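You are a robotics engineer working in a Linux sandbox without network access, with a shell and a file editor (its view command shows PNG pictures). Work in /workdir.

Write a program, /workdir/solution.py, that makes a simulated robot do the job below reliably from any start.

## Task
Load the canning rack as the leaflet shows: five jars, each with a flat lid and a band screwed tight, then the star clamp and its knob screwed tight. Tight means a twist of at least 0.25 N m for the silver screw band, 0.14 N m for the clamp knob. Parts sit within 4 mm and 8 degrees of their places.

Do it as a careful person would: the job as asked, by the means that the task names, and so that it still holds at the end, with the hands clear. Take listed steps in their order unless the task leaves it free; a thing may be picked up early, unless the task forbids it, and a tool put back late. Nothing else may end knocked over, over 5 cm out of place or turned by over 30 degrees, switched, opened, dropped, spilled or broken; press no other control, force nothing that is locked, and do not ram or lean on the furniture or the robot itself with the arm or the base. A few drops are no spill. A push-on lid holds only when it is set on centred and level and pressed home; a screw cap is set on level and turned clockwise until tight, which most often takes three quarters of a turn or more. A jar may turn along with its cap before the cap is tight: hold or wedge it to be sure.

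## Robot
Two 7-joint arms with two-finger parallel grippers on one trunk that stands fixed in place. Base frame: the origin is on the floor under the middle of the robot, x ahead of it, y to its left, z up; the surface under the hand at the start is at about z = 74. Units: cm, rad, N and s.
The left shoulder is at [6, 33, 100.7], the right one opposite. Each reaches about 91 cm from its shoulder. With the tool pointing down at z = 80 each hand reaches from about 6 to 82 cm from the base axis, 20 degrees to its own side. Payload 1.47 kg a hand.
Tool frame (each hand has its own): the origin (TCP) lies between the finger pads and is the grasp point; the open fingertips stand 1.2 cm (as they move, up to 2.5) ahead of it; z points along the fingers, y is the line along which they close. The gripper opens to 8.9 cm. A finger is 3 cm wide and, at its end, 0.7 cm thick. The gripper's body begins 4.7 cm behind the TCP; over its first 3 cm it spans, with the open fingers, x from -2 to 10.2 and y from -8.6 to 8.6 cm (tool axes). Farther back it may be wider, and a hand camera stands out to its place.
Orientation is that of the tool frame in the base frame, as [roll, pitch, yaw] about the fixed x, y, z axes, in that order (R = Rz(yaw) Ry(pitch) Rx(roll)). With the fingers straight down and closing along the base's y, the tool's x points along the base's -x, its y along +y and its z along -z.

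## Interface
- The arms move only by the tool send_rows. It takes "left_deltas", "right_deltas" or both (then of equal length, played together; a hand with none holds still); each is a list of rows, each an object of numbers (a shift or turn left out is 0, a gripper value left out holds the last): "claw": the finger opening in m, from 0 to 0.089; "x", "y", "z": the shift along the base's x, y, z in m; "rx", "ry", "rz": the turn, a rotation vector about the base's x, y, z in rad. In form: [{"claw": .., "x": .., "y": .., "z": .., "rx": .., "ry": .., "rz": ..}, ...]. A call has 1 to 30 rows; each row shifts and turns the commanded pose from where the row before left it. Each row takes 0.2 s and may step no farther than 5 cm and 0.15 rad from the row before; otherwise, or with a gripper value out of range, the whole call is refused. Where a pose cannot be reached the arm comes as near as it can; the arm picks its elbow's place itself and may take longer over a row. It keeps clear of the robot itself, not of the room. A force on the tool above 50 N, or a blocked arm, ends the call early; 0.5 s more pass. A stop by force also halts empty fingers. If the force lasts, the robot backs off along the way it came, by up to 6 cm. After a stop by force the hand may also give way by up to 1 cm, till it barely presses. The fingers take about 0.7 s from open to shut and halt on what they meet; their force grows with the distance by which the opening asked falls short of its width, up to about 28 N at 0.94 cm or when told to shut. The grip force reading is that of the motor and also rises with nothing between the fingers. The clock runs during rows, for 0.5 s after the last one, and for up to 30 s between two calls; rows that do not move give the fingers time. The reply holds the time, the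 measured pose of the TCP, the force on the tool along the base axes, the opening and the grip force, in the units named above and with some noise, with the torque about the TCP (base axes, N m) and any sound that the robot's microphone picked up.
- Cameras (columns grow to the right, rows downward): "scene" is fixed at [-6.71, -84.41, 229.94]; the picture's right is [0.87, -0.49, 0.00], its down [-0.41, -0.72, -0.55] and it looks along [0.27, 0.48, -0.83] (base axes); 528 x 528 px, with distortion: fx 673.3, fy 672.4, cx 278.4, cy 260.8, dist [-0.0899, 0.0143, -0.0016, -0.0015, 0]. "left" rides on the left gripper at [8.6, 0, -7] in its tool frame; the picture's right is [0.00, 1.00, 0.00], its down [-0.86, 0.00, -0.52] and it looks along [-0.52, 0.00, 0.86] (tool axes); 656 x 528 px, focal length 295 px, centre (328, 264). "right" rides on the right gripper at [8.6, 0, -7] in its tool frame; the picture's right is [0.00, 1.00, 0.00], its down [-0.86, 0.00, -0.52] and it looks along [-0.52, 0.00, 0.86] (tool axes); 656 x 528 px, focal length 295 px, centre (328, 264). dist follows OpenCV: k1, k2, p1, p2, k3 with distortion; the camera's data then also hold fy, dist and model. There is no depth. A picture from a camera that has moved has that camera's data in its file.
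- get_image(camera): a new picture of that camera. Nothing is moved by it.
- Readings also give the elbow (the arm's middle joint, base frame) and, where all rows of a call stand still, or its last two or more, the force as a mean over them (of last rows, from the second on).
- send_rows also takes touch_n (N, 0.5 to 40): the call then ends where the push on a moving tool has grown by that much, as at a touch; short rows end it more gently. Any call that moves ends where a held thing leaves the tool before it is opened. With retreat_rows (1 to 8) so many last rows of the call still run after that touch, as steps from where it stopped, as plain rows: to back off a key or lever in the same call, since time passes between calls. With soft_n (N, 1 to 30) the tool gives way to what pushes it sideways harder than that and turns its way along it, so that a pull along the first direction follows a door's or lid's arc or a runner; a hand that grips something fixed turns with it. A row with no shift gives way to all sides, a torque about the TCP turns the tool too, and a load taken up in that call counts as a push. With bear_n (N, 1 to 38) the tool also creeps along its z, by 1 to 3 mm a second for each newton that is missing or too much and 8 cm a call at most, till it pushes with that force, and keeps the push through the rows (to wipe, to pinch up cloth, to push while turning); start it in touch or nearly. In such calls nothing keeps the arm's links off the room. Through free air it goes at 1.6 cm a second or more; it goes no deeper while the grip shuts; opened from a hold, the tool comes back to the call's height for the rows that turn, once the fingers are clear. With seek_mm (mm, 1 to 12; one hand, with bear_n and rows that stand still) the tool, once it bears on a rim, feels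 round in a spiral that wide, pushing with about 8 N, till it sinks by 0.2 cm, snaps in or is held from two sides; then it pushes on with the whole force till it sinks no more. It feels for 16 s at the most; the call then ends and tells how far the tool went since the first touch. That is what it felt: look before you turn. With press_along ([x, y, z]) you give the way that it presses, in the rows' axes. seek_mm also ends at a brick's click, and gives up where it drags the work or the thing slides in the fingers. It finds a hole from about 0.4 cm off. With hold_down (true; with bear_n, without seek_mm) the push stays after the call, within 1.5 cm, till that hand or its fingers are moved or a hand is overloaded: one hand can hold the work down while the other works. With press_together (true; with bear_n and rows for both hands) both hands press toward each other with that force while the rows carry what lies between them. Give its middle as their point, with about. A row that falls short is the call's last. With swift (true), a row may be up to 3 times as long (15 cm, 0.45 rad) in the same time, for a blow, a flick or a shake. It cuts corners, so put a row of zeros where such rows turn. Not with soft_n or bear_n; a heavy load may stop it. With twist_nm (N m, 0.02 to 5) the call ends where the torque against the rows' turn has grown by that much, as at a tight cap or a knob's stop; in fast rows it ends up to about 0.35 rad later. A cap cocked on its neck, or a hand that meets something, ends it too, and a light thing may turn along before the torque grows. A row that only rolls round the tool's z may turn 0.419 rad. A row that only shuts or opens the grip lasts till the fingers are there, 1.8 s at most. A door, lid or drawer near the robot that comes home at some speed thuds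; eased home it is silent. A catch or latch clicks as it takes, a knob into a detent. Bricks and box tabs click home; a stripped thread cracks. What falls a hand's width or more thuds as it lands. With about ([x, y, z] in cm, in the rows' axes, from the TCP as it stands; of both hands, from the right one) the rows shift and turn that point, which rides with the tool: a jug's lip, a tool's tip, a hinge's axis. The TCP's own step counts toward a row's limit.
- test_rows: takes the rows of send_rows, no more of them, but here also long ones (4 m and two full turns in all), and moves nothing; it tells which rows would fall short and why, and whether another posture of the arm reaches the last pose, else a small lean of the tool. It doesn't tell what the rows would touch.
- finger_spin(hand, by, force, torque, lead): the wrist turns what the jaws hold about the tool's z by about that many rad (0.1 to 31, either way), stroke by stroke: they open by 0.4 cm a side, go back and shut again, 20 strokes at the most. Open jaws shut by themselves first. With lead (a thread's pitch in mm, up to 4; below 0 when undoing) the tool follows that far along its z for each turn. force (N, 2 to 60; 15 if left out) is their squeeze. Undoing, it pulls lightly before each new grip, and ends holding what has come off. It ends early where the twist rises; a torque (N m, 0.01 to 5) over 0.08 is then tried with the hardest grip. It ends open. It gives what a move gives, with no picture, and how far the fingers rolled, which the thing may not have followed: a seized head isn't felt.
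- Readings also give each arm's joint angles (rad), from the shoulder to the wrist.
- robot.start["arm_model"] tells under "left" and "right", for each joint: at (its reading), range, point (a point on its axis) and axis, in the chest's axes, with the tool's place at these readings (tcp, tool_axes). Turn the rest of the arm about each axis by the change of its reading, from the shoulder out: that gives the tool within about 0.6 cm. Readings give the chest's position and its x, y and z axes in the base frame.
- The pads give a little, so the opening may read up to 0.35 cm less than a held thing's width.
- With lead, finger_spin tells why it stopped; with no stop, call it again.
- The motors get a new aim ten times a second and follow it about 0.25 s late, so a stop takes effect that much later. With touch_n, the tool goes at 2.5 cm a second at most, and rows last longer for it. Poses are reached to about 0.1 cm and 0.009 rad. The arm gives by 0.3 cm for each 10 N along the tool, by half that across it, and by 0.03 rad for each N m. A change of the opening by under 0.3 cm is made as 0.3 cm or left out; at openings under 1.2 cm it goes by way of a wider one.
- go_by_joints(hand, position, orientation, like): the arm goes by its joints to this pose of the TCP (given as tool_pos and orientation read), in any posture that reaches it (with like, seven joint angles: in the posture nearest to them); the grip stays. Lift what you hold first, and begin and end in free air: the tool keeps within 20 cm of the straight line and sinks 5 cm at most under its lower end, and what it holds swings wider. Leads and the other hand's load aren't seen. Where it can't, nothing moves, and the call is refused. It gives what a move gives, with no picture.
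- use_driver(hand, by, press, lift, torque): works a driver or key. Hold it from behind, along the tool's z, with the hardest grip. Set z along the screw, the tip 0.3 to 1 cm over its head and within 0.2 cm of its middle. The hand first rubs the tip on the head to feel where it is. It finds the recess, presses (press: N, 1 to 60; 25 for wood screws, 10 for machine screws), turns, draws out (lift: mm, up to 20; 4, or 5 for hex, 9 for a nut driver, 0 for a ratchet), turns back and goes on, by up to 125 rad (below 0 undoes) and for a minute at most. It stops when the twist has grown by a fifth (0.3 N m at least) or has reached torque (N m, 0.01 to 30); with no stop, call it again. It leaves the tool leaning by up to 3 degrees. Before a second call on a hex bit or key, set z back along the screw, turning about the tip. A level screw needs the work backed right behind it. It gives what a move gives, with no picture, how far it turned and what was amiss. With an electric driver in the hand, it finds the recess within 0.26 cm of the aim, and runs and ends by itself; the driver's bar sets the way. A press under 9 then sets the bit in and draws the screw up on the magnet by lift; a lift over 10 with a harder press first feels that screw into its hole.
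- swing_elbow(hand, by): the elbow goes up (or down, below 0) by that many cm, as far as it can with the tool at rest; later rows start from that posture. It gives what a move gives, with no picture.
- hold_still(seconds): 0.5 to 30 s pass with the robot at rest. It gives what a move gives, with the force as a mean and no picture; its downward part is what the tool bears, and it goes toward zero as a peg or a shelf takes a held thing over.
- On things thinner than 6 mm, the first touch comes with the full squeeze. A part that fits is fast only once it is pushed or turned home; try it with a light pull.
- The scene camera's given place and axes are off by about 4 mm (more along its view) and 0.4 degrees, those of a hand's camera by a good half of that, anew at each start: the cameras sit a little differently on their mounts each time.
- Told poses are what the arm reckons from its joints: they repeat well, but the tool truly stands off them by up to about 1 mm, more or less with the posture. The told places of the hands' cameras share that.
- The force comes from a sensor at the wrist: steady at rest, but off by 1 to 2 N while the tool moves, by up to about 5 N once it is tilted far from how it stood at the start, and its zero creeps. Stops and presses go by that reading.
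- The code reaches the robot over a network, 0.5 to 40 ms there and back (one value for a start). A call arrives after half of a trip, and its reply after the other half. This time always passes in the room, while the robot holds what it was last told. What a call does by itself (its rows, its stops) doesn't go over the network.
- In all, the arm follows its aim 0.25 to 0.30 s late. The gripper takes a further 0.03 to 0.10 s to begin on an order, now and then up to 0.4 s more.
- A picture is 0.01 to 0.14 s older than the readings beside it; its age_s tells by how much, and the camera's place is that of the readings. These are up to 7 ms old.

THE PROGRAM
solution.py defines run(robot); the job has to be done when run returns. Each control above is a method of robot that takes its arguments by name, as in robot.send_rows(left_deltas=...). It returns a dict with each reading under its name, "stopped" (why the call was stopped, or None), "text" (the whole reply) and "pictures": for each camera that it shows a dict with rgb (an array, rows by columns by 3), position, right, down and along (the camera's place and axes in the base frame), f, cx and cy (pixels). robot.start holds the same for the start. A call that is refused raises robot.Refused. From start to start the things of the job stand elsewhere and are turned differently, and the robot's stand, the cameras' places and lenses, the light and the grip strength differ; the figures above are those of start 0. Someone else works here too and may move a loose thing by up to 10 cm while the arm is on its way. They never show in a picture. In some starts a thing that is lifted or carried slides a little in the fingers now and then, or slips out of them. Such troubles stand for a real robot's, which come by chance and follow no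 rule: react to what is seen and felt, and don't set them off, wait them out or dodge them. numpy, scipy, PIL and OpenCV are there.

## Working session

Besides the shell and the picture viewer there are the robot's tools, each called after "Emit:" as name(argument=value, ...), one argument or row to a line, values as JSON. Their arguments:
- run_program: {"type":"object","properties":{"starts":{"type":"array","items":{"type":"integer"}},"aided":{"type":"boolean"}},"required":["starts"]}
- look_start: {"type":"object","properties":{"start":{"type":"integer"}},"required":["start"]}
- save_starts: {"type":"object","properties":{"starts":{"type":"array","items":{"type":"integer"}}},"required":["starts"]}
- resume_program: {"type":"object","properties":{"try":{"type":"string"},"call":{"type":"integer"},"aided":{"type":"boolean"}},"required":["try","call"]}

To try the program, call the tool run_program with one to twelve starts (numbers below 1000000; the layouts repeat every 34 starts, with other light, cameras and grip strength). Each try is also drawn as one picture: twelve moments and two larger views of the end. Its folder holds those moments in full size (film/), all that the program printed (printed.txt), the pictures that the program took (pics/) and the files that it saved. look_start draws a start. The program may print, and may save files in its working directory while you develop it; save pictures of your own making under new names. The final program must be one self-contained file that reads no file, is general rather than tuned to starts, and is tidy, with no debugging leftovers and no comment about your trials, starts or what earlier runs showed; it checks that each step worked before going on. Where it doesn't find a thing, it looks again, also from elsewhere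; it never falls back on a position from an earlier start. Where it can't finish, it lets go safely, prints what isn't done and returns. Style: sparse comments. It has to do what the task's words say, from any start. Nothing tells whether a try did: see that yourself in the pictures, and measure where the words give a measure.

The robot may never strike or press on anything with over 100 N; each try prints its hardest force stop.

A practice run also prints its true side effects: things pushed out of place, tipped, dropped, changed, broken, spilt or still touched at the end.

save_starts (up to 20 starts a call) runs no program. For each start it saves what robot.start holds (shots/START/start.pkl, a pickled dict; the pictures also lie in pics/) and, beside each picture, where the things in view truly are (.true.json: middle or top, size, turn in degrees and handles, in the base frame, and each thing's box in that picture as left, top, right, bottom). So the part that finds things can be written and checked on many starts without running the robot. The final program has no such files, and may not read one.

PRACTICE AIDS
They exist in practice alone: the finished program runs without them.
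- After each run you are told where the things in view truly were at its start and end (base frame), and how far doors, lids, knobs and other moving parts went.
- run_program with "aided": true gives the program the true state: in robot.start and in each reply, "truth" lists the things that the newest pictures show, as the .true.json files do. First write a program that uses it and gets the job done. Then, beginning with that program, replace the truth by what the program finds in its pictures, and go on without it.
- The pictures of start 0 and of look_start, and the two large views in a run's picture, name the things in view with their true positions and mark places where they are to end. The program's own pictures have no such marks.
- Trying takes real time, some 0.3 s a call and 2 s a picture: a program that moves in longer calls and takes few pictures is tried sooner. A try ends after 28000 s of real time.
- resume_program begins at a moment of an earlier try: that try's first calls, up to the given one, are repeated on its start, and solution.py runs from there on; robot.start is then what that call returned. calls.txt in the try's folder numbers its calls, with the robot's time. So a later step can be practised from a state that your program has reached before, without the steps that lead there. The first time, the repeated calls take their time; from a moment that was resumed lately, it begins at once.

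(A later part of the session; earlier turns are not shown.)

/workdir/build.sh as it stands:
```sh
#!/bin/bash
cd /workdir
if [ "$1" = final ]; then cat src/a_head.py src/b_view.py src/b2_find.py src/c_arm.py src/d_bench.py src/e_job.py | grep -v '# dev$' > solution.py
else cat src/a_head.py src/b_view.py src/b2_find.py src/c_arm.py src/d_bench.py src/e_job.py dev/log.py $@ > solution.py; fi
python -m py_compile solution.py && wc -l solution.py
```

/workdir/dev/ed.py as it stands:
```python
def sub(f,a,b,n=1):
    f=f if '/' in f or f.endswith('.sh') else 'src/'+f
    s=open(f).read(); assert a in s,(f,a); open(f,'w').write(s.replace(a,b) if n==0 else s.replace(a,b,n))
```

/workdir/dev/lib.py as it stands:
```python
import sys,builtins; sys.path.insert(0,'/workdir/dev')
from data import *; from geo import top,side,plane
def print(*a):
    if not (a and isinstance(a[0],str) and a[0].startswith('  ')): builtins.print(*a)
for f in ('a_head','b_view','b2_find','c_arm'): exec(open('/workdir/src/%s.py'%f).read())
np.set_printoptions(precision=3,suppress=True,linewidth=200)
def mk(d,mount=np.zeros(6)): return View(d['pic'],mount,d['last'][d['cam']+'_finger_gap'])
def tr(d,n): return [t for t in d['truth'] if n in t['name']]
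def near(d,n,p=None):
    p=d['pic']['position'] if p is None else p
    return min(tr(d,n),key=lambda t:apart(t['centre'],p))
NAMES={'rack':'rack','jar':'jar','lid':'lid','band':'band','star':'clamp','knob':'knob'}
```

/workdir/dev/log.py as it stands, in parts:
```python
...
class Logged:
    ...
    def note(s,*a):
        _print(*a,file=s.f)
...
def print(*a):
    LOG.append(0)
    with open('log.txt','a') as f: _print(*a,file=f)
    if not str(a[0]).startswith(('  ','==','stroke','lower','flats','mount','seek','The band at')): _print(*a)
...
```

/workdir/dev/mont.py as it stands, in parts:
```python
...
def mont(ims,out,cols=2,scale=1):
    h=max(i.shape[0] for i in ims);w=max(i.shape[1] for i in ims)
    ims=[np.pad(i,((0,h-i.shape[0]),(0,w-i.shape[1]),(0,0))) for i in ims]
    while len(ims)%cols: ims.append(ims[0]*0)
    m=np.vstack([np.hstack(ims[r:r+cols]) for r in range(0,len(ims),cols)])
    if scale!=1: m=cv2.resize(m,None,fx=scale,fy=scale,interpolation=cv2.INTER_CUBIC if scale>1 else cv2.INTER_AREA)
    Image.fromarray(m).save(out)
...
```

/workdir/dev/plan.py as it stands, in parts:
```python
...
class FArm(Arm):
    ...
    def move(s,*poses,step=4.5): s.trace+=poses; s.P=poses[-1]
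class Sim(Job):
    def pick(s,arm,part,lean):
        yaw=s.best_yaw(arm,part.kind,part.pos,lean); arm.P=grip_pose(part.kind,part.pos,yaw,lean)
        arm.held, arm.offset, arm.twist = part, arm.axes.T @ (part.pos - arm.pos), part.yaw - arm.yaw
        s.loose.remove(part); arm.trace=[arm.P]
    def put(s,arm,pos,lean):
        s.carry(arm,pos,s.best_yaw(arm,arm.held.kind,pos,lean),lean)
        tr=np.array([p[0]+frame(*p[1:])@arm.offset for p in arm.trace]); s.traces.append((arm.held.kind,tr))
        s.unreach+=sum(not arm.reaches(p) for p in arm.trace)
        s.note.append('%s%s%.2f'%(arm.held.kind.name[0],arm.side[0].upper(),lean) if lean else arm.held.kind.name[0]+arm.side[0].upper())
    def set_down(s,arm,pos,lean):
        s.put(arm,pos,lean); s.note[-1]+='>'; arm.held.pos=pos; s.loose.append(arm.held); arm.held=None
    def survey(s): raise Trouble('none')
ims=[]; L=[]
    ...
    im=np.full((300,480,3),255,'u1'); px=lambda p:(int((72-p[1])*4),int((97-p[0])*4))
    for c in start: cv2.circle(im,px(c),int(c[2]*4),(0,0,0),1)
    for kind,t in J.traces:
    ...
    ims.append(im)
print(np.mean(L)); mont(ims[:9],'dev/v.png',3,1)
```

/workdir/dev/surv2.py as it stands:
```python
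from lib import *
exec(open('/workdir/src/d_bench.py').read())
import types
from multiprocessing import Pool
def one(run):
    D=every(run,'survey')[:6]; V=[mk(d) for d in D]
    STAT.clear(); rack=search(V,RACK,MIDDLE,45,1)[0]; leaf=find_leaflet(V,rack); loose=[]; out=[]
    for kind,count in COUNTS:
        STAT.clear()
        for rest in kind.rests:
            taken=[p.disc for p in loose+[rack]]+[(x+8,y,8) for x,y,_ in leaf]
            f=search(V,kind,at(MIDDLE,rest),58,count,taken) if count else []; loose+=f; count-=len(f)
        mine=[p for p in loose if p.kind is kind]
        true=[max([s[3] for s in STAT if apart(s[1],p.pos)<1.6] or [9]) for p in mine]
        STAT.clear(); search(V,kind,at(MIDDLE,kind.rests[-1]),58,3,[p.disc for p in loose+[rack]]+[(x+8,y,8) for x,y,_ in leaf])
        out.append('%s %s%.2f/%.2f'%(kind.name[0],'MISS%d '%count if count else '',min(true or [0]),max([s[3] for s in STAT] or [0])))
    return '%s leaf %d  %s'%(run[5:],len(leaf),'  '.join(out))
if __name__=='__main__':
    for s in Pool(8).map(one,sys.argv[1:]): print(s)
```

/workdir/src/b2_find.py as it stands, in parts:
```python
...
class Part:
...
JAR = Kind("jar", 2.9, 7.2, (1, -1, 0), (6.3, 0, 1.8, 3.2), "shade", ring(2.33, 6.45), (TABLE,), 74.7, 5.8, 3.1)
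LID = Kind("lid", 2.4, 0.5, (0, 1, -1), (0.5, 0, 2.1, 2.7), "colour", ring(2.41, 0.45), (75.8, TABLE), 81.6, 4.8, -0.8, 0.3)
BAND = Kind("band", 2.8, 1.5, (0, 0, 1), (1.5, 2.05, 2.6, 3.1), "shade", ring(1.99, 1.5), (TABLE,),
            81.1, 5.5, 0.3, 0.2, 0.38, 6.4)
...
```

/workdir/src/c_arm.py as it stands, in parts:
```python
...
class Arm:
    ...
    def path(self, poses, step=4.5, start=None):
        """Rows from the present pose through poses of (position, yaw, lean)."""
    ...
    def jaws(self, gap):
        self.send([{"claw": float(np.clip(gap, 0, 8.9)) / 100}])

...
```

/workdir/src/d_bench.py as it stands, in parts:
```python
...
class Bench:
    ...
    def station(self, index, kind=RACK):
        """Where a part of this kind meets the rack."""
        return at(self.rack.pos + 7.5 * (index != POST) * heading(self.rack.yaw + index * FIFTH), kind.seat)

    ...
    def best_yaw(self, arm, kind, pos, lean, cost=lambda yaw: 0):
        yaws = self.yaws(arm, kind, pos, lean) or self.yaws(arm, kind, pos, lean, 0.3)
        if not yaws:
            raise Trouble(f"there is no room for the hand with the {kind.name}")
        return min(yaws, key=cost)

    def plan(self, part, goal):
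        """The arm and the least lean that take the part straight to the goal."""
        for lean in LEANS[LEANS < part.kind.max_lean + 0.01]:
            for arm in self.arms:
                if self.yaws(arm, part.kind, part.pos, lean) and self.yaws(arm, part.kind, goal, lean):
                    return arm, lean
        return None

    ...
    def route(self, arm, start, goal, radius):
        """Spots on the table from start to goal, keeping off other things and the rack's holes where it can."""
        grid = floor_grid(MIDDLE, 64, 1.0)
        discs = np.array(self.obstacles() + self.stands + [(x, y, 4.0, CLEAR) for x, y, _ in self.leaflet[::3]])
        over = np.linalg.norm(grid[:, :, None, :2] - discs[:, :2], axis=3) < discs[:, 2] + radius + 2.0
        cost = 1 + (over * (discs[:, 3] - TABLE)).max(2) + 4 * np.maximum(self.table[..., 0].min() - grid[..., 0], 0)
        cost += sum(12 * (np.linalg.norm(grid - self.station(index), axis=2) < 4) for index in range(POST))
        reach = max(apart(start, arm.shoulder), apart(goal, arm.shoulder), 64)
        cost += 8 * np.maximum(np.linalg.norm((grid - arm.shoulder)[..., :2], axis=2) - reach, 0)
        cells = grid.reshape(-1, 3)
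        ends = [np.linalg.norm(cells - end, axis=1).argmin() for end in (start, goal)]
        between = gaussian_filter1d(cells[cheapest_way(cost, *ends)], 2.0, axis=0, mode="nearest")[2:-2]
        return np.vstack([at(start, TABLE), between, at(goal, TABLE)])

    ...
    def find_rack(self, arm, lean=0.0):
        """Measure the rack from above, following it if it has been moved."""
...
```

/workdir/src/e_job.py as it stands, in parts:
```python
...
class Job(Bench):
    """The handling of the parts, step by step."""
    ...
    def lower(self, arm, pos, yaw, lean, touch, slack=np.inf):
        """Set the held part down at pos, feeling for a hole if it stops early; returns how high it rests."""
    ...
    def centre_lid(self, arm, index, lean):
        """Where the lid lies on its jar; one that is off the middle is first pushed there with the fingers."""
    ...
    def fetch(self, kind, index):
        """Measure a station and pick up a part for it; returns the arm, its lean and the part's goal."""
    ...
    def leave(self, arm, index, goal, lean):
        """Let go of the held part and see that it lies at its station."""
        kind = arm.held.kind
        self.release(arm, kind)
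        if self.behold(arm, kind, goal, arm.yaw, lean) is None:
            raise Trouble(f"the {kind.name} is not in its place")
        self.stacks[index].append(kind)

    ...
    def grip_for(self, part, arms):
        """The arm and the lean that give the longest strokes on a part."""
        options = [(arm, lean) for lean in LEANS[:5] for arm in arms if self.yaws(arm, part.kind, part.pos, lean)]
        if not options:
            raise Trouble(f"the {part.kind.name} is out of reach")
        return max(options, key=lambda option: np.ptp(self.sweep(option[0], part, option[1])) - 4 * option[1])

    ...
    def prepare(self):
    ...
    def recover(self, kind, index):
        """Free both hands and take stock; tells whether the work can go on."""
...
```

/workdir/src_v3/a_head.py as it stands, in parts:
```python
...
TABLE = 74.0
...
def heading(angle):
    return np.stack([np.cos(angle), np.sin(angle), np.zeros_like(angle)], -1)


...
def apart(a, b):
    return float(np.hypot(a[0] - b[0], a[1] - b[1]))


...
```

```bash
cd /workdir && python - <<'E'
import sys; sys.path.insert(0,'dev')
from ed import sub
sub('dev/plan.py','''class Sim(Job):''','''    def path(s,poses,step=4.5): return poses
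    def send(s,rows,**k): s.move(*rows)
class Sim(Job):''')
sub('dev/plan.py','''    for c in start: cv2''','''    for i in range(5): cv2.circle(im,px(J.station(i)),12,(150,150,150),1)
    cv2.line(im,px(J.leaflet[0]),px(J.leaflet[-1]),(0,0,0),2)
    for c in start: cv2''')
sub('dev/plan.py','''    ln=[''','''    hole=sum(1 for kind,t in J.traces if kind is JAR and any(apart(p,J.station(i))<3 and apart(t[-1],J.station(i))>1 for p in t for i in range(5))); J.note.append('holes %d high %.1f'%(hole,max(t[:,2].max() for kind,t in J.traces if kind is JAR)))
    ln=[''')
E
time python dev/plan.py | cut -c1-200
```

```text
0 jL jL jL jL jL lR lL lR lR lR bL bL bL bR sL holes 0 high 78.8 unreach 0 3s
1 jL jL jL jL jL lR lL lR lR lR bL bR bL bR sL holes 0 high 78.8 unreach 0 3s
2 jL jL jL jL jL lL lL lL0.05 lR0.15 lR0.15 bL bL bL bR0.15 sL holes 0 high 78.8 unreach 0 4s
3 jL0.05 jL jL jL jL lL0.25 lR0.05> lL lR0.10 lR0.10 lR bL0.05 bL bR0.10 bL0.55> bL0.10 sL0.05 holes 0 high 78.8 unreach 0 5s
4 jL jL jL jL jL0.05 lR lR lR lR lR bL bL bR bR sL holes 0 high 78.8 unreach 0 4s
5 jL jL jL jL jL lR lL lR lR lR bL bL bL bL sL holes 0 high 78.8 unreach 0 3s
6 jL jL jL jL jL lL lL0.10 lR0.15 lR lR bL bL bL bR sL holes 0 high 78.8 unreach 0 4s
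7 jL jL jL jL jL lR0.30 lR0.20 lR lR lR bL bL bL bR sL holes 0 high 87.0 unreach 0 4s
8 jL0.15 jL0.15 jL jL jL lR0.15> lL0.15 lR> lL0.20 lR0.20 lR lR bL0.15 bL bL0.15 bR sL0.25 holes 0 high 78.8 unreach 0 6s
9 jL jL jL jL jL lL0.30 lR0.30> lL lR0.20 lR0.20 lR0.25 bL bL bR0.20 bL0.20 sL0.05 holes 0 high 78.8 unreach 0 5s
10 jL jL jL jL jL lL0.05 lR0.10 lR lR lR bL bL bR bR sL holes 0 high 78.8 unreach 0 4s
11 jL jL jL jL jL lL lL0.10 lL0.10 lR0.15 lR bL bL bL bL sL holes 0 high 78.8 unreach 0 4s
12 jL jL jL jL jL lR0.10 lR0.10 lR lR lR0.15 bL bL bR bL sL holes 0 high 78.8 unreach 0 4s
13 jL jL jL jL jL lL lL0.05 lL0.20 lR0.10 lR bL bL bL bL sL holes 0 high 78.8 unreach 0 4s
14 jL jL jL jL jL lL0.25 lR0.20 lR0.10 lR lR bL bL bL bR sL holes 0 high 78.8 unreach 0 4s
15 jL jL jL jL jL lR lR lR lR lR bL bL bR bR sL holes 0 high 78.8 unreach 0 3s
16 jL jL jL jL jL lL lL lL lR lR bL bL bL bR sL holes 0 high 78.8 unreach 0 4s
17 jL jL jL jL jL lR0.30> lL0.20 lR0.30 lR0.05 lR0.20 lR0.25 bL bL bR0.05 bR sL holes 0 high 79.4 unreach 0 5s
18 jL jL jL jL jL lL0.05 lL0.20 lR lR lR bL bL bL bL0.15 sL holes 0 high 78.8 unreach 0 4s
19 jL jL jL jL jL lL lL0.15 lR lR lR bL bL bL bR sL holes 0 high 78.8 unreach 0 4s
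20 jL jL jL jL jL lR0.25 lR0.25 lR lR lR bL bL bL bR0.35> bL sL holes 0 high 78.8 unreach 0 4s
21 jL jL jL jL jL0.05 lL lL lL0.05 lR lR bL bL bR0.15 bR sL holes 0 high 78.8 unreach 0 4s
22 jL jL jL jL jL lL lL0.05 lR lR lR bL bL bR bR sL holes 0 high 78.8 unreach 0 4s
23 jL jL jL jL jL lR0.25> lL lR> lL lR0.20 lR0.05 lR0.10 bL bL bR0.20 bR0.05 sL holes 0 high 78.8 unreach 0 6s
24 jL jL jL jL jL lL0.20 lR0.20> lL lR0.30 lR0.25 lR0.10 bL bL bL bR> bL0.15 sL holes 0 high 78.8 unreach 0 5s
25 jL jL jL jL jL lL lR lR lR lL0.40> lR bL bL bL bR sL0.60> sL holes 0 high 78.8 unreach 0 5s
26 jL jL jL jL jL lL0.10 lL0.25 lL0.30 lR0.20 lR0.15 bL bL bL bL0.15 sL0.55> sL holes 0 high 87.0 unreach 0 5s
27 jL jL jL jL jL lR lR lR lR lR bL bL bL bR sL holes 0 high 78.8 unreach 0 4s
28 jL jL jL jL jL lL lL0.20 lL0.20 lR0.30 lR0.15 bL bL bL bL0.05 sL holes 0 high 78.8 unreach 0 5s
29 jL jL jL jL jL lL lL0.15 lR lR lR0.05 bL bL bL bR sL holes 0 high 78.8 unreach 0 5s
30 jL jL jL jL jL lL lL0.05 lL0.10 lL0.20 lR0.10 bL bL bL bL sL holes 0 high 78.8 unreach 0 5s
31 jR jL jL jL jL lR0.20 lR0.10 lR lR lR bL bL bR bR sL holes 0 high 78.8 unreach 0 5s
32 jL jL jL jL jL lR0.05 lR lR lR0.05 lR0.20 bL bR bR bL0.30> bL0.15 sL holes 1 high 83.6 unreach 0 4s
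33 jL jL jL jL jL lR lR lR lR lR0.55> lL0.30 bL bL bR bR sL holes 0 high 87.0 unreach 0 5s
48.411438603959354
real	2m26.943s
user	2m23.919s
sys	0m3.023s
```

View /workdir/dev/v.png

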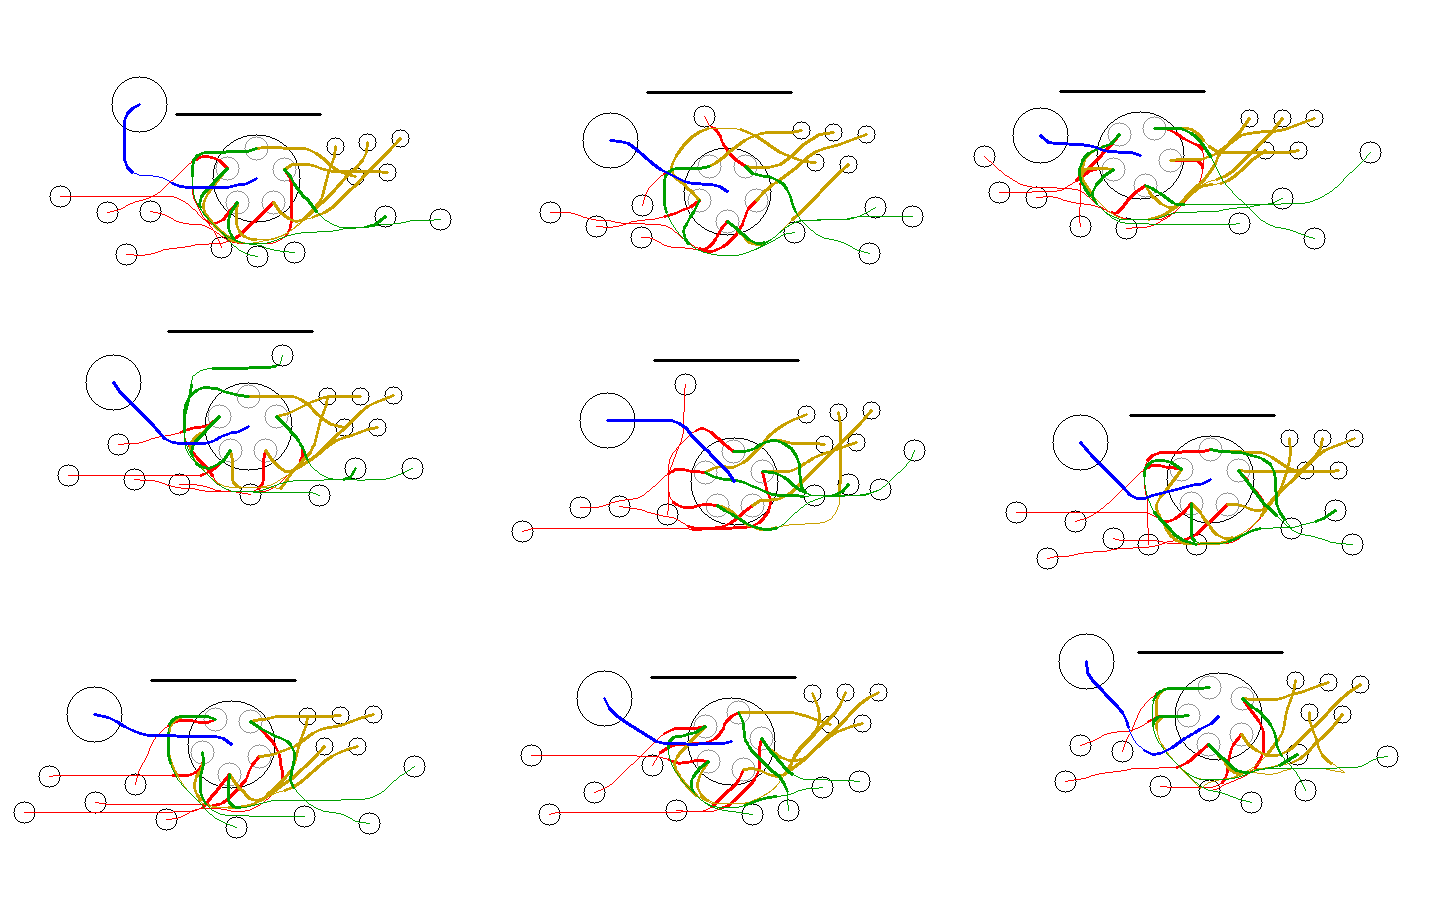

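```bash
cd /workdir && python - <<'E'
import sys; sys.path.insert(0,'dev')
from ed import sub
sub('d_bench.py','(over * (discs[:, 3] - TABLE)).max(2) + 4 *','(over * (discs[:, 3] - TABLE)).max(2) ** 2 / 2.5 + 4 *')
sub('dev/plan.py','mont(ims[:9]','mont([ims[k] for k in (0,7,17,26,32,33,3,25,31)]')
E
python dev/plan.py | grep -o "^[0-9]* \|!!.*\|holes.*unreach [0-9]*" | tr '\n' ' ' | sed 's/holes 0 high 78.8 unreach 0/ok/g'; python dev/surv2.py runs/028_start{68,91,88,119,139} runs/024_start{79,80} runs/021_start0
```

```text
0  ok 1  ok 2  ok 3  ok 4  ok 5  holes 0 high 78.8 unreach 3 6  ok 7  holes 1 high 78.8 unreach 0 8  ok 9  ok 10  ok 11  ok 12  ok 13  ok 14  ok 15  ok 16  ok 17  holes 0 high 79.4 unreach 0 18  ok 19  ok 20  ok 21  ok 22  ok 23  ok 24  ok 25  ok 26  holes 1 high 78.8 unreach 0 27  ok 28  ok 29  ok 30  ok 31  ok 32  holes 2 high 78.8 unreach 0 33  holes 1 high 78.8 unreach 0 028_start68 leaf 43  s 0.96/0.37  b 1.00/0.81  l 0.96/0.68  j 1.00/0.71  k 0.96/0.65
028_start91 leaf 43  s 0.97/0.34  b 1.00/0.71  l 0.92/1.00  j 0.93/0.71  k 0.89/0.60
028_start88 leaf 43  s 0.99/0.32  b 1.00/0.69  l 0.96/1.00  j 1.00/0.72  k 0.81/0.69
028_start119 leaf 43  s 1.00/0.31  b 1.00/0.72  l 0.88/1.00  j 0.96/0.76  k 1.00/0.50
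028_start139 leaf 41  s 0.98/0.30  b 1.00/0.72  l 0.93/1.00  j 0.99/0.69  k 1.00/0.60
024_start79 leaf 43  s 1.00/0.39  b 1.00/0.75  l 0.96/0.75  j 1.00/0.75  k 0.99/0.51
024_start80 leaf 43  s 0.97/0.28  b 1.00/0.71  l 0.97/0.82  j 0.85/0.79  k 0.93/0.49
021_start0 leaf 44  s 0.95/0.33  b 1.00/0.54  l 0.97/0.71  j 0.82/0.85  k 0.97/0.67
```

View /workdir/dev/v.png

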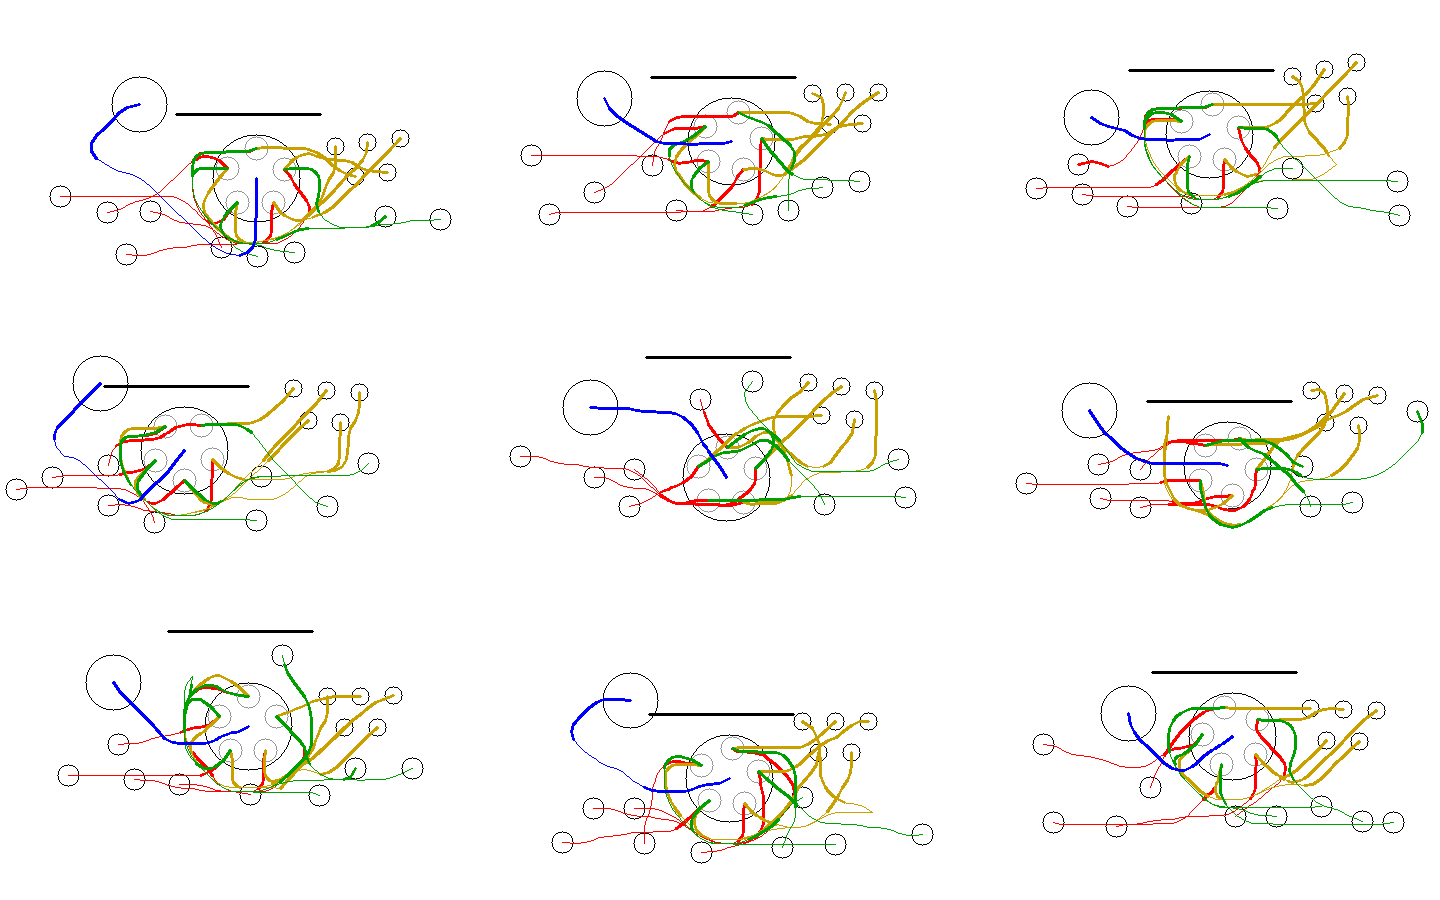

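```bash
cd /workdir && python - <<'E'
import sys; sys.path.insert(0,'dev')
from ed import sub
sub('d_bench.py','apart(goal, arm.shoulder), 64)','apart(goal, arm.shoulder), 67)')
E
cat > dev/e10.py <<'E'
def run(robot):
    robot=Logged(robot); J=Job(robot)
    J.stacks=[[JAR] for _ in range(5)]+[[]]
    J.prepare()
    first=min(range(5),key=lambda i:apart(J.station(i),(71.4,21.4))); J.stacks[first].append(LID)
    def tell(i,t):
        s=J.station(i); near=lambda n:min((t for t in robot.truth if n in t['name']),key=lambda t:apart(t['centre'],s))
        l,j=near('lid'),near('jar'); print(t,i,np.subtract(l['centre'],j['centre']).round(2),l['tilt'])
    rng=np.random.default_rng(1)
    for i,off in zip([first]+[i for i in range(5) if i!=first],(0,0.9,1.3,1.7,2.1)):
        try:
            if off:
                arm,lean,goal=J.fetch(LID,i)
                J.lower(arm,goal+off*heading(np.float64(rng.uniform(0,6.28))),J.best_yaw(arm,LID,goal,lean),lean,2.0)
                arm.jaws(5.1); J.leave(arm,i,goal,lean)
            arm,lean=J.grip_for(Part(BAND,J.station(i,BAND)),J.arms); J.find_rack(arm,lean)
            tell(i,'before'); J.centre_lid(arm,i,lean)
        except Trouble as e:
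            print('T',e); J.recover(LID,i)
        tell(i,'after')
E
./build.sh dev/e10.py
```

```text
1284 solution.py
```

Emit:
resume_program(
  try="028_start92",
  call=144,
  aided=true,
)

```text
start 92: the program ran to its end; ended at 676 s after 236 calls; force stops 0; side effects: none; picture: runs/029_start92/film.png
truly, at the start (base frame, cm): round canning rack middle [64.2, 19.6, 79.6], turned -75.0 degrees; open strawberry jam jar middle [68.3, 64.8, 77.6], turned 118.0 degrees; flat gold lid middle [75.2, -3.6, 76.0], turned -86.0 degrees; open strawberry jam jar middle [47.5, 46.6, 77.6], turned 151.0 degrees; flat gold lid middle [75.8, -11.8, 76.0], turned -86.0 degrees; open strawberry jam jar middle [44.7, 34.1, 77.6], turned -103.0 degrees; flat gold lid middle [76.3, -20.0, 76.0], turned -86.0 degrees; open strawberry jam jar middle [55.9, 43.1, 77.6], turned -90.0 degrees; flat gold lid middle [67.7, -8.3, 76.0], turned -86.0 degrees; open strawberry jam jar middle [45.7, 63.6, 77.6], turned -2.0 degrees; flat gold lid middle [68.3, -16.4, 76.0], turned -86.0 degrees; blue star clamp middle [69.4, 50.2, 77.0], turned -54.0 degrees; silver screw band middle [43.8, 9.9, 74.7], turned -21.0 degrees; silver screw band middle [56.3, -26.6, 74.7], turned 55.0 degrees; silver screw band middle [45.9, -9.8, 74.7], turned 22.0 degrees; silver screw band middle [45.2, -0.3, 74.7], turned 35.0 degrees
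truly, at the end (base frame, cm): round canning rack middle [64.2, 19.6, 79.6], turned -75.0 degrees; open strawberry jam jar middle [59.4, 13.7, 78.3], turned 77.0 degrees; flat gold lid middle [64.5, 27.1, 81.8], turned -42.0 degrees; open strawberry jam jar middle [64.5, 27.1, 78.3], turned 105.0 degrees; flat gold lid middle [57.1, 21.8, 82.0], turned -51.0 degrees; open strawberry jam jar middle [68.3, 13.2, 78.3], turned -169.0 degrees; flat gold lid middle [76.6, -20.5, 76.0], turned -84.0 degrees; open strawberry jam jar middle [71.4, 21.4, 78.3], turned -111.0 degrees; flat gold lid middle [71.0, 21.2, 82.0], turned -60.0 degrees; open strawberry jam jar middle [57.2, 22.2, 78.3], turned 5.0 degrees; flat gold lid middle [63.9, 16.5, 77.3], turned -34.0 degrees; blue star clamp middle [69.4, 50.2, 77.0], turned -54.0 degrees; silver screw band middle [43.8, 9.9, 74.7], turned -21.0 degrees; silver screw band middle [56.3, -26.6, 74.7], turned 55.0 degrees; silver screw band middle [45.9, -9.8, 74.7], turned 22.0 degrees; silver screw band middle [45.2, -0.3, 74.7], turned 35.0 degrees
Not in sight: lid
before 0 [2.7 8.  3.7] 6
T the lid is gone from its jar
after 0 [2.7 8.  3.7] 6
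T the lid was not gripped
after 1 [-0.4 -0.2  3.7] 6
before 2 [-1.7 -0.1  3.8] 0
Centring [-1.29 -0.08  0.  ]
Centring [ 0.46 -0.    0.  ]
Centring [0.45 0.06 0.  ]
after 2 [0.  0.  3.5] 0
before 3 [ 1.5 -0.8  3.8] 0
Centring [ 1.58 -0.4   0.  ]
after 3 [-0.1 -0.4  3.7] 5
before 4 [1.7 1.5 3.8] 0
Centring [1.32 1.81 0.  ]
T the lid is gone from its jar
after 4 [ 4.5  2.8 -1. ] 0
```

```bash
cd /workdir && grep -v "  loose\|PIC.*survey\|PIC.*cal" runs/029_start92/log.txt | awk '/holes/{f=1} f' | sed -E "s/ j7.*J \[[^]]*\]//; s/ o \[[^]]*, ([^],]*)\]/ y\1/; s/ Tz [^ ]*//; s/; the commanded.*//; s/the force on the tool.*/touch/; s/ +/ /g" | cut -c1-140 | sed -n 1,150p
```

```text
 holes [-0.2 -0.02 0. ] yaw 0.263 sup 0.48
64 l t399 n4 p [61.98, 20.03, 94.02] y-0.227 F [0.2, 0.3, -0.6] g 5.8 0.0 
65 PIC left rack
 measure rack [64.33 19.48 74. ] [ 0.21 -0.01] yaw 0.263 sup 0.70 scale -0.046
 holes [0.23 0.08 0. ] yaw -0.940 sup 0.47
before 0 [2.7 8. 3.7] 6
66 l t401 n5 p [63.08, 15.15, 90.41] y-0.304 F [0.5, 0.3, -0.4] g 5.8 0.0 
67 PIC left confirm lid
 measure lid [68.1 15.83 81.6 ] [0.35 0.65] yaw 0.000 sup 0.19 scale -0.004
68 l t403 n7 p [63.47, 12.93, 94.56] y0.1 F [0.1, 0.3, -0.6] g 5.8 0.0 
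69 PIC left confirm lid
 measure lid [68.34 14.61 81.6 ] [ 0.59 -0.56] yaw 0.000 sup 0.25 scale -0.015
70 l t406 n10 p [65.36, 16.33, 99.42] y-0.702 F [0.2, 0.3, -0.7] g 5.8 0.0 
71 PIC left confirm lid
 measure lid [66.41 14.25 81.6 ] [-0.59 -0.67] yaw 0.000 sup 0.21 scale -0.014
T the lid is gone from its jar
72 l t407 n1 p [65.36, 16.33, 99.41] y-0.702 F [0.2, 0.3, -0.6] g 5.8 0.1 
73 l t408 n2 p [65.36, 16.33, 99.41] y-0.702 F [0.2, 0.3, -0.6] g 5.8 0.2 
74 r t408 n1 p [34.91, -49.98, 103.0] y-0.531 F [-0.2, 0.4, 0.3] g 8.88 0.0 
75 r t409 n2 p [34.91, -49.98, 103.0] y-0.531 F [-0.2, 0.4, 0.2] g 8.88 0.0 
after 0 [2.7 8. 3.7] 6
76 r t411 n1 p [34.93, -49.97, 103.01] y-0.531 F [-0.2, 0.4, 0.0] g 6.2 0.0 
77 l t414 n14 p [34.97, 51.93, 103.06] y0.578 F [0.2, 0.0, -0.5] g 5.8 0.1 
78 r t418 n16 p [68.99, -4.86, 90.02] y0.2 F [0.1, 0.4, 0.3] g 6.2 0.0 
79 PIC right inspect lid
 measure lid [76.28 -4.04 74. ] [ 0.85 -0.6 ] yaw 0.000 sup 0.29 scale -0.009
 measure lid [75.14 -3.65 75.8 ] [-0.28 -0.19] yaw 0.000 sup 0.99 scale -0.026
80 r t420 n7 p [75.02, -3.63, 79.77] y0.206 F [0.1, 0.2, 0.5] g 6.2 0.1 
81 PIC right hover lid
 measure lid [75.18 -3.62 75.8 ] [0.04 0.04] yaw 0.000 sup 0.86 scale 0.015
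82 r t422 n5 {'touch_n': 4.0} p [75.09, -3.71, 77.59] y0.206 F [0.2, 0.3, 0.5] g 6.2 0.0 
83 r t423 n1 p [75.11, -3.72, 77.62] y0.203 F [0.1, 0.0, 0.5] g 4.76 18.4 
 held lid [-0.29 0.01 1.5 ] tilt 1 yaw -86.0 [75.2, -3.7, 76.1]
84 r t424 n4 p [75.07, -3.71, 80.02] y0.206 F [0.1, 0.4, 0.2] g 4.76 18.8 
 held lid [-0.35 -0.01 1.48] tilt 2 yaw -86.0 [75.1, -3.7, 78.5]
85 r t431 n12 {'touch_n': 5} p [60.02, -2.14, 80.13] y0.511 F [0.3, 0.6, 0.0] g 4.76 18.8 
 held lid [-0.29 0. 1.51] tilt 1 yaw -69.0 [60.1, -2.1, 78.6]
86 r t436 n27 {'touch_n': 4.0} p [60.01, -2.06, 76.68] y0.52 F [-0.5, 0.0, 0.4] g 4.76 18.2 stopped in row 20 (right hand): touch
 held lid [-0.28 -0.01 1.56] tilt 1 yaw -68.0 [60.1, -2.0, 75.1]
lower lid [ 0.02 -0. 0.86] [-0.5 0. 0.4]
87 r t436 n1 p [60.02, -2.06, 76.68] y0.52 F [-0.4, 0.4, 0.3] g 5.76 0.0 
88 r t438 n3 p [59.99, -2.06, 78.28] y0.52 F [0.4, 0.4, 0.3] g 5.76 0.1 
89 r t442 n18 p [35.04, -50.07, 103.05] y-0.531 F [0.0, 0.5, 0.1] g 5.76 0.1 
90 l t446 n13 p [62.16, 19.95, 93.91] y-0.227 F [0.2, 0.1, -0.3] g 5.8 0.0 
91 PIC left rack
 measure rack [64.18 19.5 74. ] [-0.15 0.02] yaw -0.940 sup 0.72 scale -0.036
92 l t446 n1 p [62.16, 19.96, 93.92] y-0.227 F [0.1, 0.3, -0.2] g 6.2 0.1 
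93 l t448 n8 p [55.95, 0.59, 90.08] y-0.573 F [0.2, 0.2, -0.3] g 6.2 0.2 
94 PIC left inspect lid
 measure lid [60.08 -2.03 74. ] [ 0.08 -0.03] yaw 0.317 sup 1.00 scale 0.029
 measure lid [60.29 -2.33 75.8 ] [ 0.04 -0.14] yaw 0.317 sup 0.53 scale -0.070
95 l t450 n7 p [60.1, -1.99, 78.52] y-0.579 F [0.2, 0.2, -0.5] g 6.2 0.1 
96 PIC left hover lid
 measure lid [60.18 -2.03 74. ] [0.11 0. ] yaw 0.317 sup 1.00 scale 0.021
97 l t452 n5 {'touch_n': 4.0} p [60.02, -2.07, 76.83] y-0.579 F [0.1, 0.1, 0.2] g 6.2 0.2 stopped in row 5 (left hand): touch
98 l t453 n1 p [60.3, -1.96, 77.1] y-0.572 F [0.4, 1.6, 3.9] g 4.32 1.4 
T the lid was not gripped
99 l t454 n1 p [60.29, -1.97, 77.1] y-0.572 F [0.5, 1.5, 3.9] g 4.32 1.9 
100 l t456 n8 p [60.12, -2.05, 89.7] y-0.576 F [0.0, 0.2, -0.4] g 4.28 0.0 
101 l t457 n2 p [60.29, -1.94, 89.91] y-0.565 F [0.1, 0.3, -0.6] g 4.28 0.0 
102 r t458 n1 p [35.05, -50.04, 103.06] y-0.531 F [0.0, 0.8, 0.0] g 5.76 0.0 
103 r t459 n2 p [35.05, -50.04, 103.06] y-0.531 F [0.1, 0.9, -0.3] g 5.76 0.1 
after 1 [-0.4 -0.2 3.7] 6
104 l t462 n8 p [61.94, 20.04, 93.98] y-0.236 F [0.2, 0.2, -0.3] g 4.28 0.0 
105 PIC left rack
 measure rack [64.17 19.47 74. ] [-0.01 -0.03] yaw -0.940 sup 0.66 scale -0.035
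106 l t463 n1 p [61.94, 20.03, 93.97] y-0.236 F [0.2, 0.3, -0.2] g 6.2 0.0 
107 l t465 n8 p [56.06, 0.55, 90.01] y-0.571 F [0.2, 0.3, -0.4] g 6.2 0.1 
108 PIC left inspect lid
 measure lid [60.05 -2.08 74. ] [ 0.05 -0.11] yaw 0.317 sup 1.00 scale 0.032
 measure lid [60.46 -2.26 75.8 ] [ 0.19 -0.09] yaw 0.317 sup 0.57 scale -0.042
 measure lid [60.13 -2.14 74.54] [ 0.05 -0.11] yaw 0.317 sup 1.00 scale -0.025
109 l t467 n7 p [60.13, -2.13, 78.54] y-0.576 F [0.2, 0.3, -0.4] g 6.2 0.2 
110 PIC left hover lid
 measure lid [60.49 -2.36 74.54] [ 0.36 -0.22] yaw 0.317 sup 0.49 scale -0.033
111 l t468 n5 {'touch_n': 4.0} p [60.11, -2.14, 76.24] y-0.576 F [0.4, 0.2, -0.3] g 6.2 0.0 
112 l t470 n1 p [60.13, -2.15, 76.37] y-0.576 F [0.4, 0.3, 1.7] g 4.84 16.1 
 held lid [-0.08 0.12 2.17] tilt 0 yaw -69.0 [60.0, -2.2, 74.2]
113 l t472 n5 p [60.16, -2.1, 79.76] y-0.576 F [0.2, 0.3, -0.6] g 4.84 15.8 
 held lid [-0.13 0.09 2.16] tilt 0 yaw -69.0 [60.0, -2.1, 77.6]
114 l t475 n16 p [50.1, 27.99, 79.73] y-0.244 F [0.1, 0.2, -0.5] g 4.84 15.6 
 held lid [-0.1 0.02 2.13] tilt 0 yaw -50.0 [50.0, 28.0, 77.6]
115 l t484 n13 {'touch_n': 5} p [62.93, 26.78, 85.47] y-0.103 F [0.3, 0.3, -0.2] g 4.84 16.3 
 held lid [-0.13 -0.01 2.17] tilt 0 yaw -42.0 [62.8, 26.8, 83.3]
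116 l t486 n16 {'touch_n': 2.0} p [62.94, 26.91, 84.27] y-0.103 F [0.1, 0.2, -0.1] g 4.84 16.2 stopped in row 9 (left hand): touch
 held lid [-0.14 0.02 2.17] tilt 0 yaw -42.0 [62.8, 26.9, 82.1]
lower lid [0.07 0.03 0.84] [ 0.1 0.2 -0.1]
117 l t487 n1 p [62.94, 26.91, 84.27] y-0.103 F [0.2, 0.2, -0.2] g 5.12 0.1 
118 l t488 n1 p [62.94, 26.91, 84.27] y-0.103 F [0.1, 0.3, -0.3] g 5.8 0.1 
119 l t490 n3 p [62.93, 26.92, 85.92] y-0.103 F [0.1, 0.3, -0.3] g 5.8 0.1 
120 l t491 n5 p [58.25, 27.56, 90.44] y-0.103 F [0.1, 0.2, -0.4] g 5.8 0.1 
121 PIC left confirm lid
 measure lid [62.84 26.93 81.6 ] [-0.07 0.2 ] yaw 0.000 sup 0.85 scale 0.049
122 l t493 n6 p [61.96, 19.98, 93.97] y-0.227 F [0.1, 0.4, -0.2] g 5.8 0.0 
123 PIC left rack
 measure rack [64.17 19.49 74. ] [-0.01 0.01] yaw -0.940 sup 0.63 scale -0.031
before 2 [-1.7 -0.1 3.8] 0
124 l t495 n6 p [58.2, 27.6, 90.45] y-0.101 F [-0.1, 0.1, -0.3] g 5.8 0.1 
125 PIC left confirm lid
 measure lid [62.86 26.91 81.6 ] [-0.04 0.17] yaw 0.000 sup 0.81 scale 0.042
Centring [-1.29 -0.08 0. ]
126 l t496 n1 p [58.21, 27.59, 90.45] y-0.101 F [-0.1, 0.2, -0.2] g 8.4 0.1 
127 l t499 n14 p [64.13, 27.03, 85.7] y-1.5 F [-0.2, 0.3, -0.3] g 8.4 0.0 
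128 l t501 n6 {'touch_n': 3.0} p [64.18, 27.04, 83.14] y-1.508 F [0.2, 0.3, -0.3] g 8.4 0.2 
129 l t503 n1 p [64.32, 27.08, 83.3] y-1.503 F [3.2, 1.1, 1.1] g 4.8 16.8 
 held lid [0.07 0.03 1.4 ] tilt 2 yaw -43.0 [64.3, 27.0, 81.9]
130 l t504 n1 p [64.11, 27.02, 83.11] y-1.503 F [0.1, 0.2, 0.0] g 5.76 0.1 
131 l t505 n3 p [64.18, 27.01, 84.68] y-1.503 F [0.1, 0.2, -0.5] g 5.76 0.1 
132 l t508 n15 p [58.22, 27.51, 90.54] y-0.105 F [0.0, 0.2, -0.3] g 5.76 0.0 
133 PIC left confirm lid
 measure lid [64.61 26.98 81.6 ] [-0.04 0.25] yaw 0.000 sup 0.82 scale -0.000
Centring [ 0.46 -0. 0. ]
134 l t510 n1 p [58.22, 27.51, 90.54] y-0.105 F [0.0, 0.2, -0.3] g 6.76 0.1 
135 l t513 n15 p [64.11, 27.08, 85.51] y-1.606 F [0.0, 0.2, -0.4] g 6.76 0.1 
136 l t515 n5 {'touch_n': 3.0} p [64.09, 26.96, 83.12] y-1.604 F [0.1, 0.1, -0.2] g 6.76 0.1 
137 l t516 n1 p [64.3, 27.01, 83.28] y-1.602 F [3.2, 1.0, -0.4] g 4.8 16.6 
 held lid [-0.08 0.01 1.38] tilt 2 yaw -43.0 [64.3, 27.1, 81.9]
138 l t517 n1 p [64.1, 26.94, 83.14] y-1.602 F [-0.1, 0.3, -0.3] g 5.76 0.2 
139 l t518 n3 p [64.13, 26.99, 84.76] y-1.602 F [0.1, 0.1, -0.3] g 5.76 0.1 
140 l t522 n16 p [58.25, 27.59, 90.47] y-0.1 F [0.0, 0.2, -0.4] g 5.76 0.0 
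141 PIC left confirm lid
 measure lid [64.6 27.04 81.6 ] [-0.05 0.31] yaw 0.000 sup 0.88 scale 0.005
Centring [0.45 0.06 0. ]
142 l t523 n1 p [58.26, 27.59, 90.47] y-0.101 F [0.2, 0.0, -0.4] g 6.64 0.0 
143 l t527 n17 p [64.12, 27.01, 85.52] y1.698 F [0.1, 0.1, -0.4] g 6.64 0.1 
144 l t529 n5 {'touch_n': 3.0} p [64.18, 26.96, 83.01] y1.698 F [-0.1, 0.1, -0.3] g 6.64 0.1 
145 l t530 n1 p [64.34, 27.01, 83.15] y1.699 F [2.9, 0.7, 0.8] g 4.8 16.4 
 held lid [ 0.09 -0.04 1.25] tilt 1 yaw -43.0 [64.3, 27.1, 81.9]
146 l t531 n1 p [64.22, 26.98, 83.05] y1.699 F [0.1, 0.2, -0.3] g 5.76 0.1 
147 l t532 n3 p [64.23, 27.0, 84.69] y1.698 F [0.0, 0.1, -0.3] g 5.76 0.1 
148 l t536 n18 p [58.21, 27.54, 90.51] y-0.103 F [0.2, 0.2, -0.3] g 5.76 0.0 
149 PIC left confirm lid
 measure lid [64.59 27.06 81.6 ] [-0.06 0.32] yaw 0.000 sup 0.82 scale -0.007
after 2 [0. 0. 3.5] 0
150 l t540 n11 p [34.95, 52.03, 102.96] y0.578 F [-0.1, 0.2, -0.1] g 5.76 0.0 
151 r t544 n19 p [60.18, 15.71, 93.96] y0.735 F [0.0, 0.3, 0.0] g 5.76 0.0 
152 PIC right rack
 measure rack [64.11 19.59 74. ] [-0.06 0.1 ] yaw -0.940 sup 0.69 scale 0.034
153 r t545 n1 p [60.14, 15.73, 93.94] y0.735 F [0.1, 0.1, 0.2] g 6.16 0.0 
154 r t547 n10 p [69.2, -13.62, 90.04] y0.297 F [0.2, -0.4, 0.1] g 6.16 0.0 
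155 PIC right inspect lid
 measure lid [ 75.69 -12.27 74. ] [-0.23 -0.71] yaw 0.000 sup 0.54 scale 0.130
 measure lid [ 75.71 -12.28 75.8 ] [-0.2 -0.71] yaw 0.000 sup 0.99 scale -0.013
156 r t549 n7 p [75.61, -12.26, 79.75] y0.297 F [0.3, 0.2, 0.1] g 6.16 0.1 
157 PIC right hover lid
 measure lid [ 75.77 -12.37 75.8 ] [ 0.06 -0.09] yaw 0.000 sup 0.83 scale 0.015
158 r t551 n5 {'touch_n': 4.0} p [75.68, -12.35, 77.47] y0.297 F [0.5, 0.0, 0.3] g 6.16 0.1 
159 r t552 n1 p [75.68, -12.34, 77.47] y0.298 F [0.6, 0.3, 0.4] g 4.8 16.5 
 held lid [-0.14 -0. 1.37] tilt 1 yaw -84.0 [75.8, -12.3, 76.1]
160 r t554 n4 p [75.67, -12.32, 80.15] y0.296 F [0.0, 0.0, 0.5] g 4.8 16.6 
```

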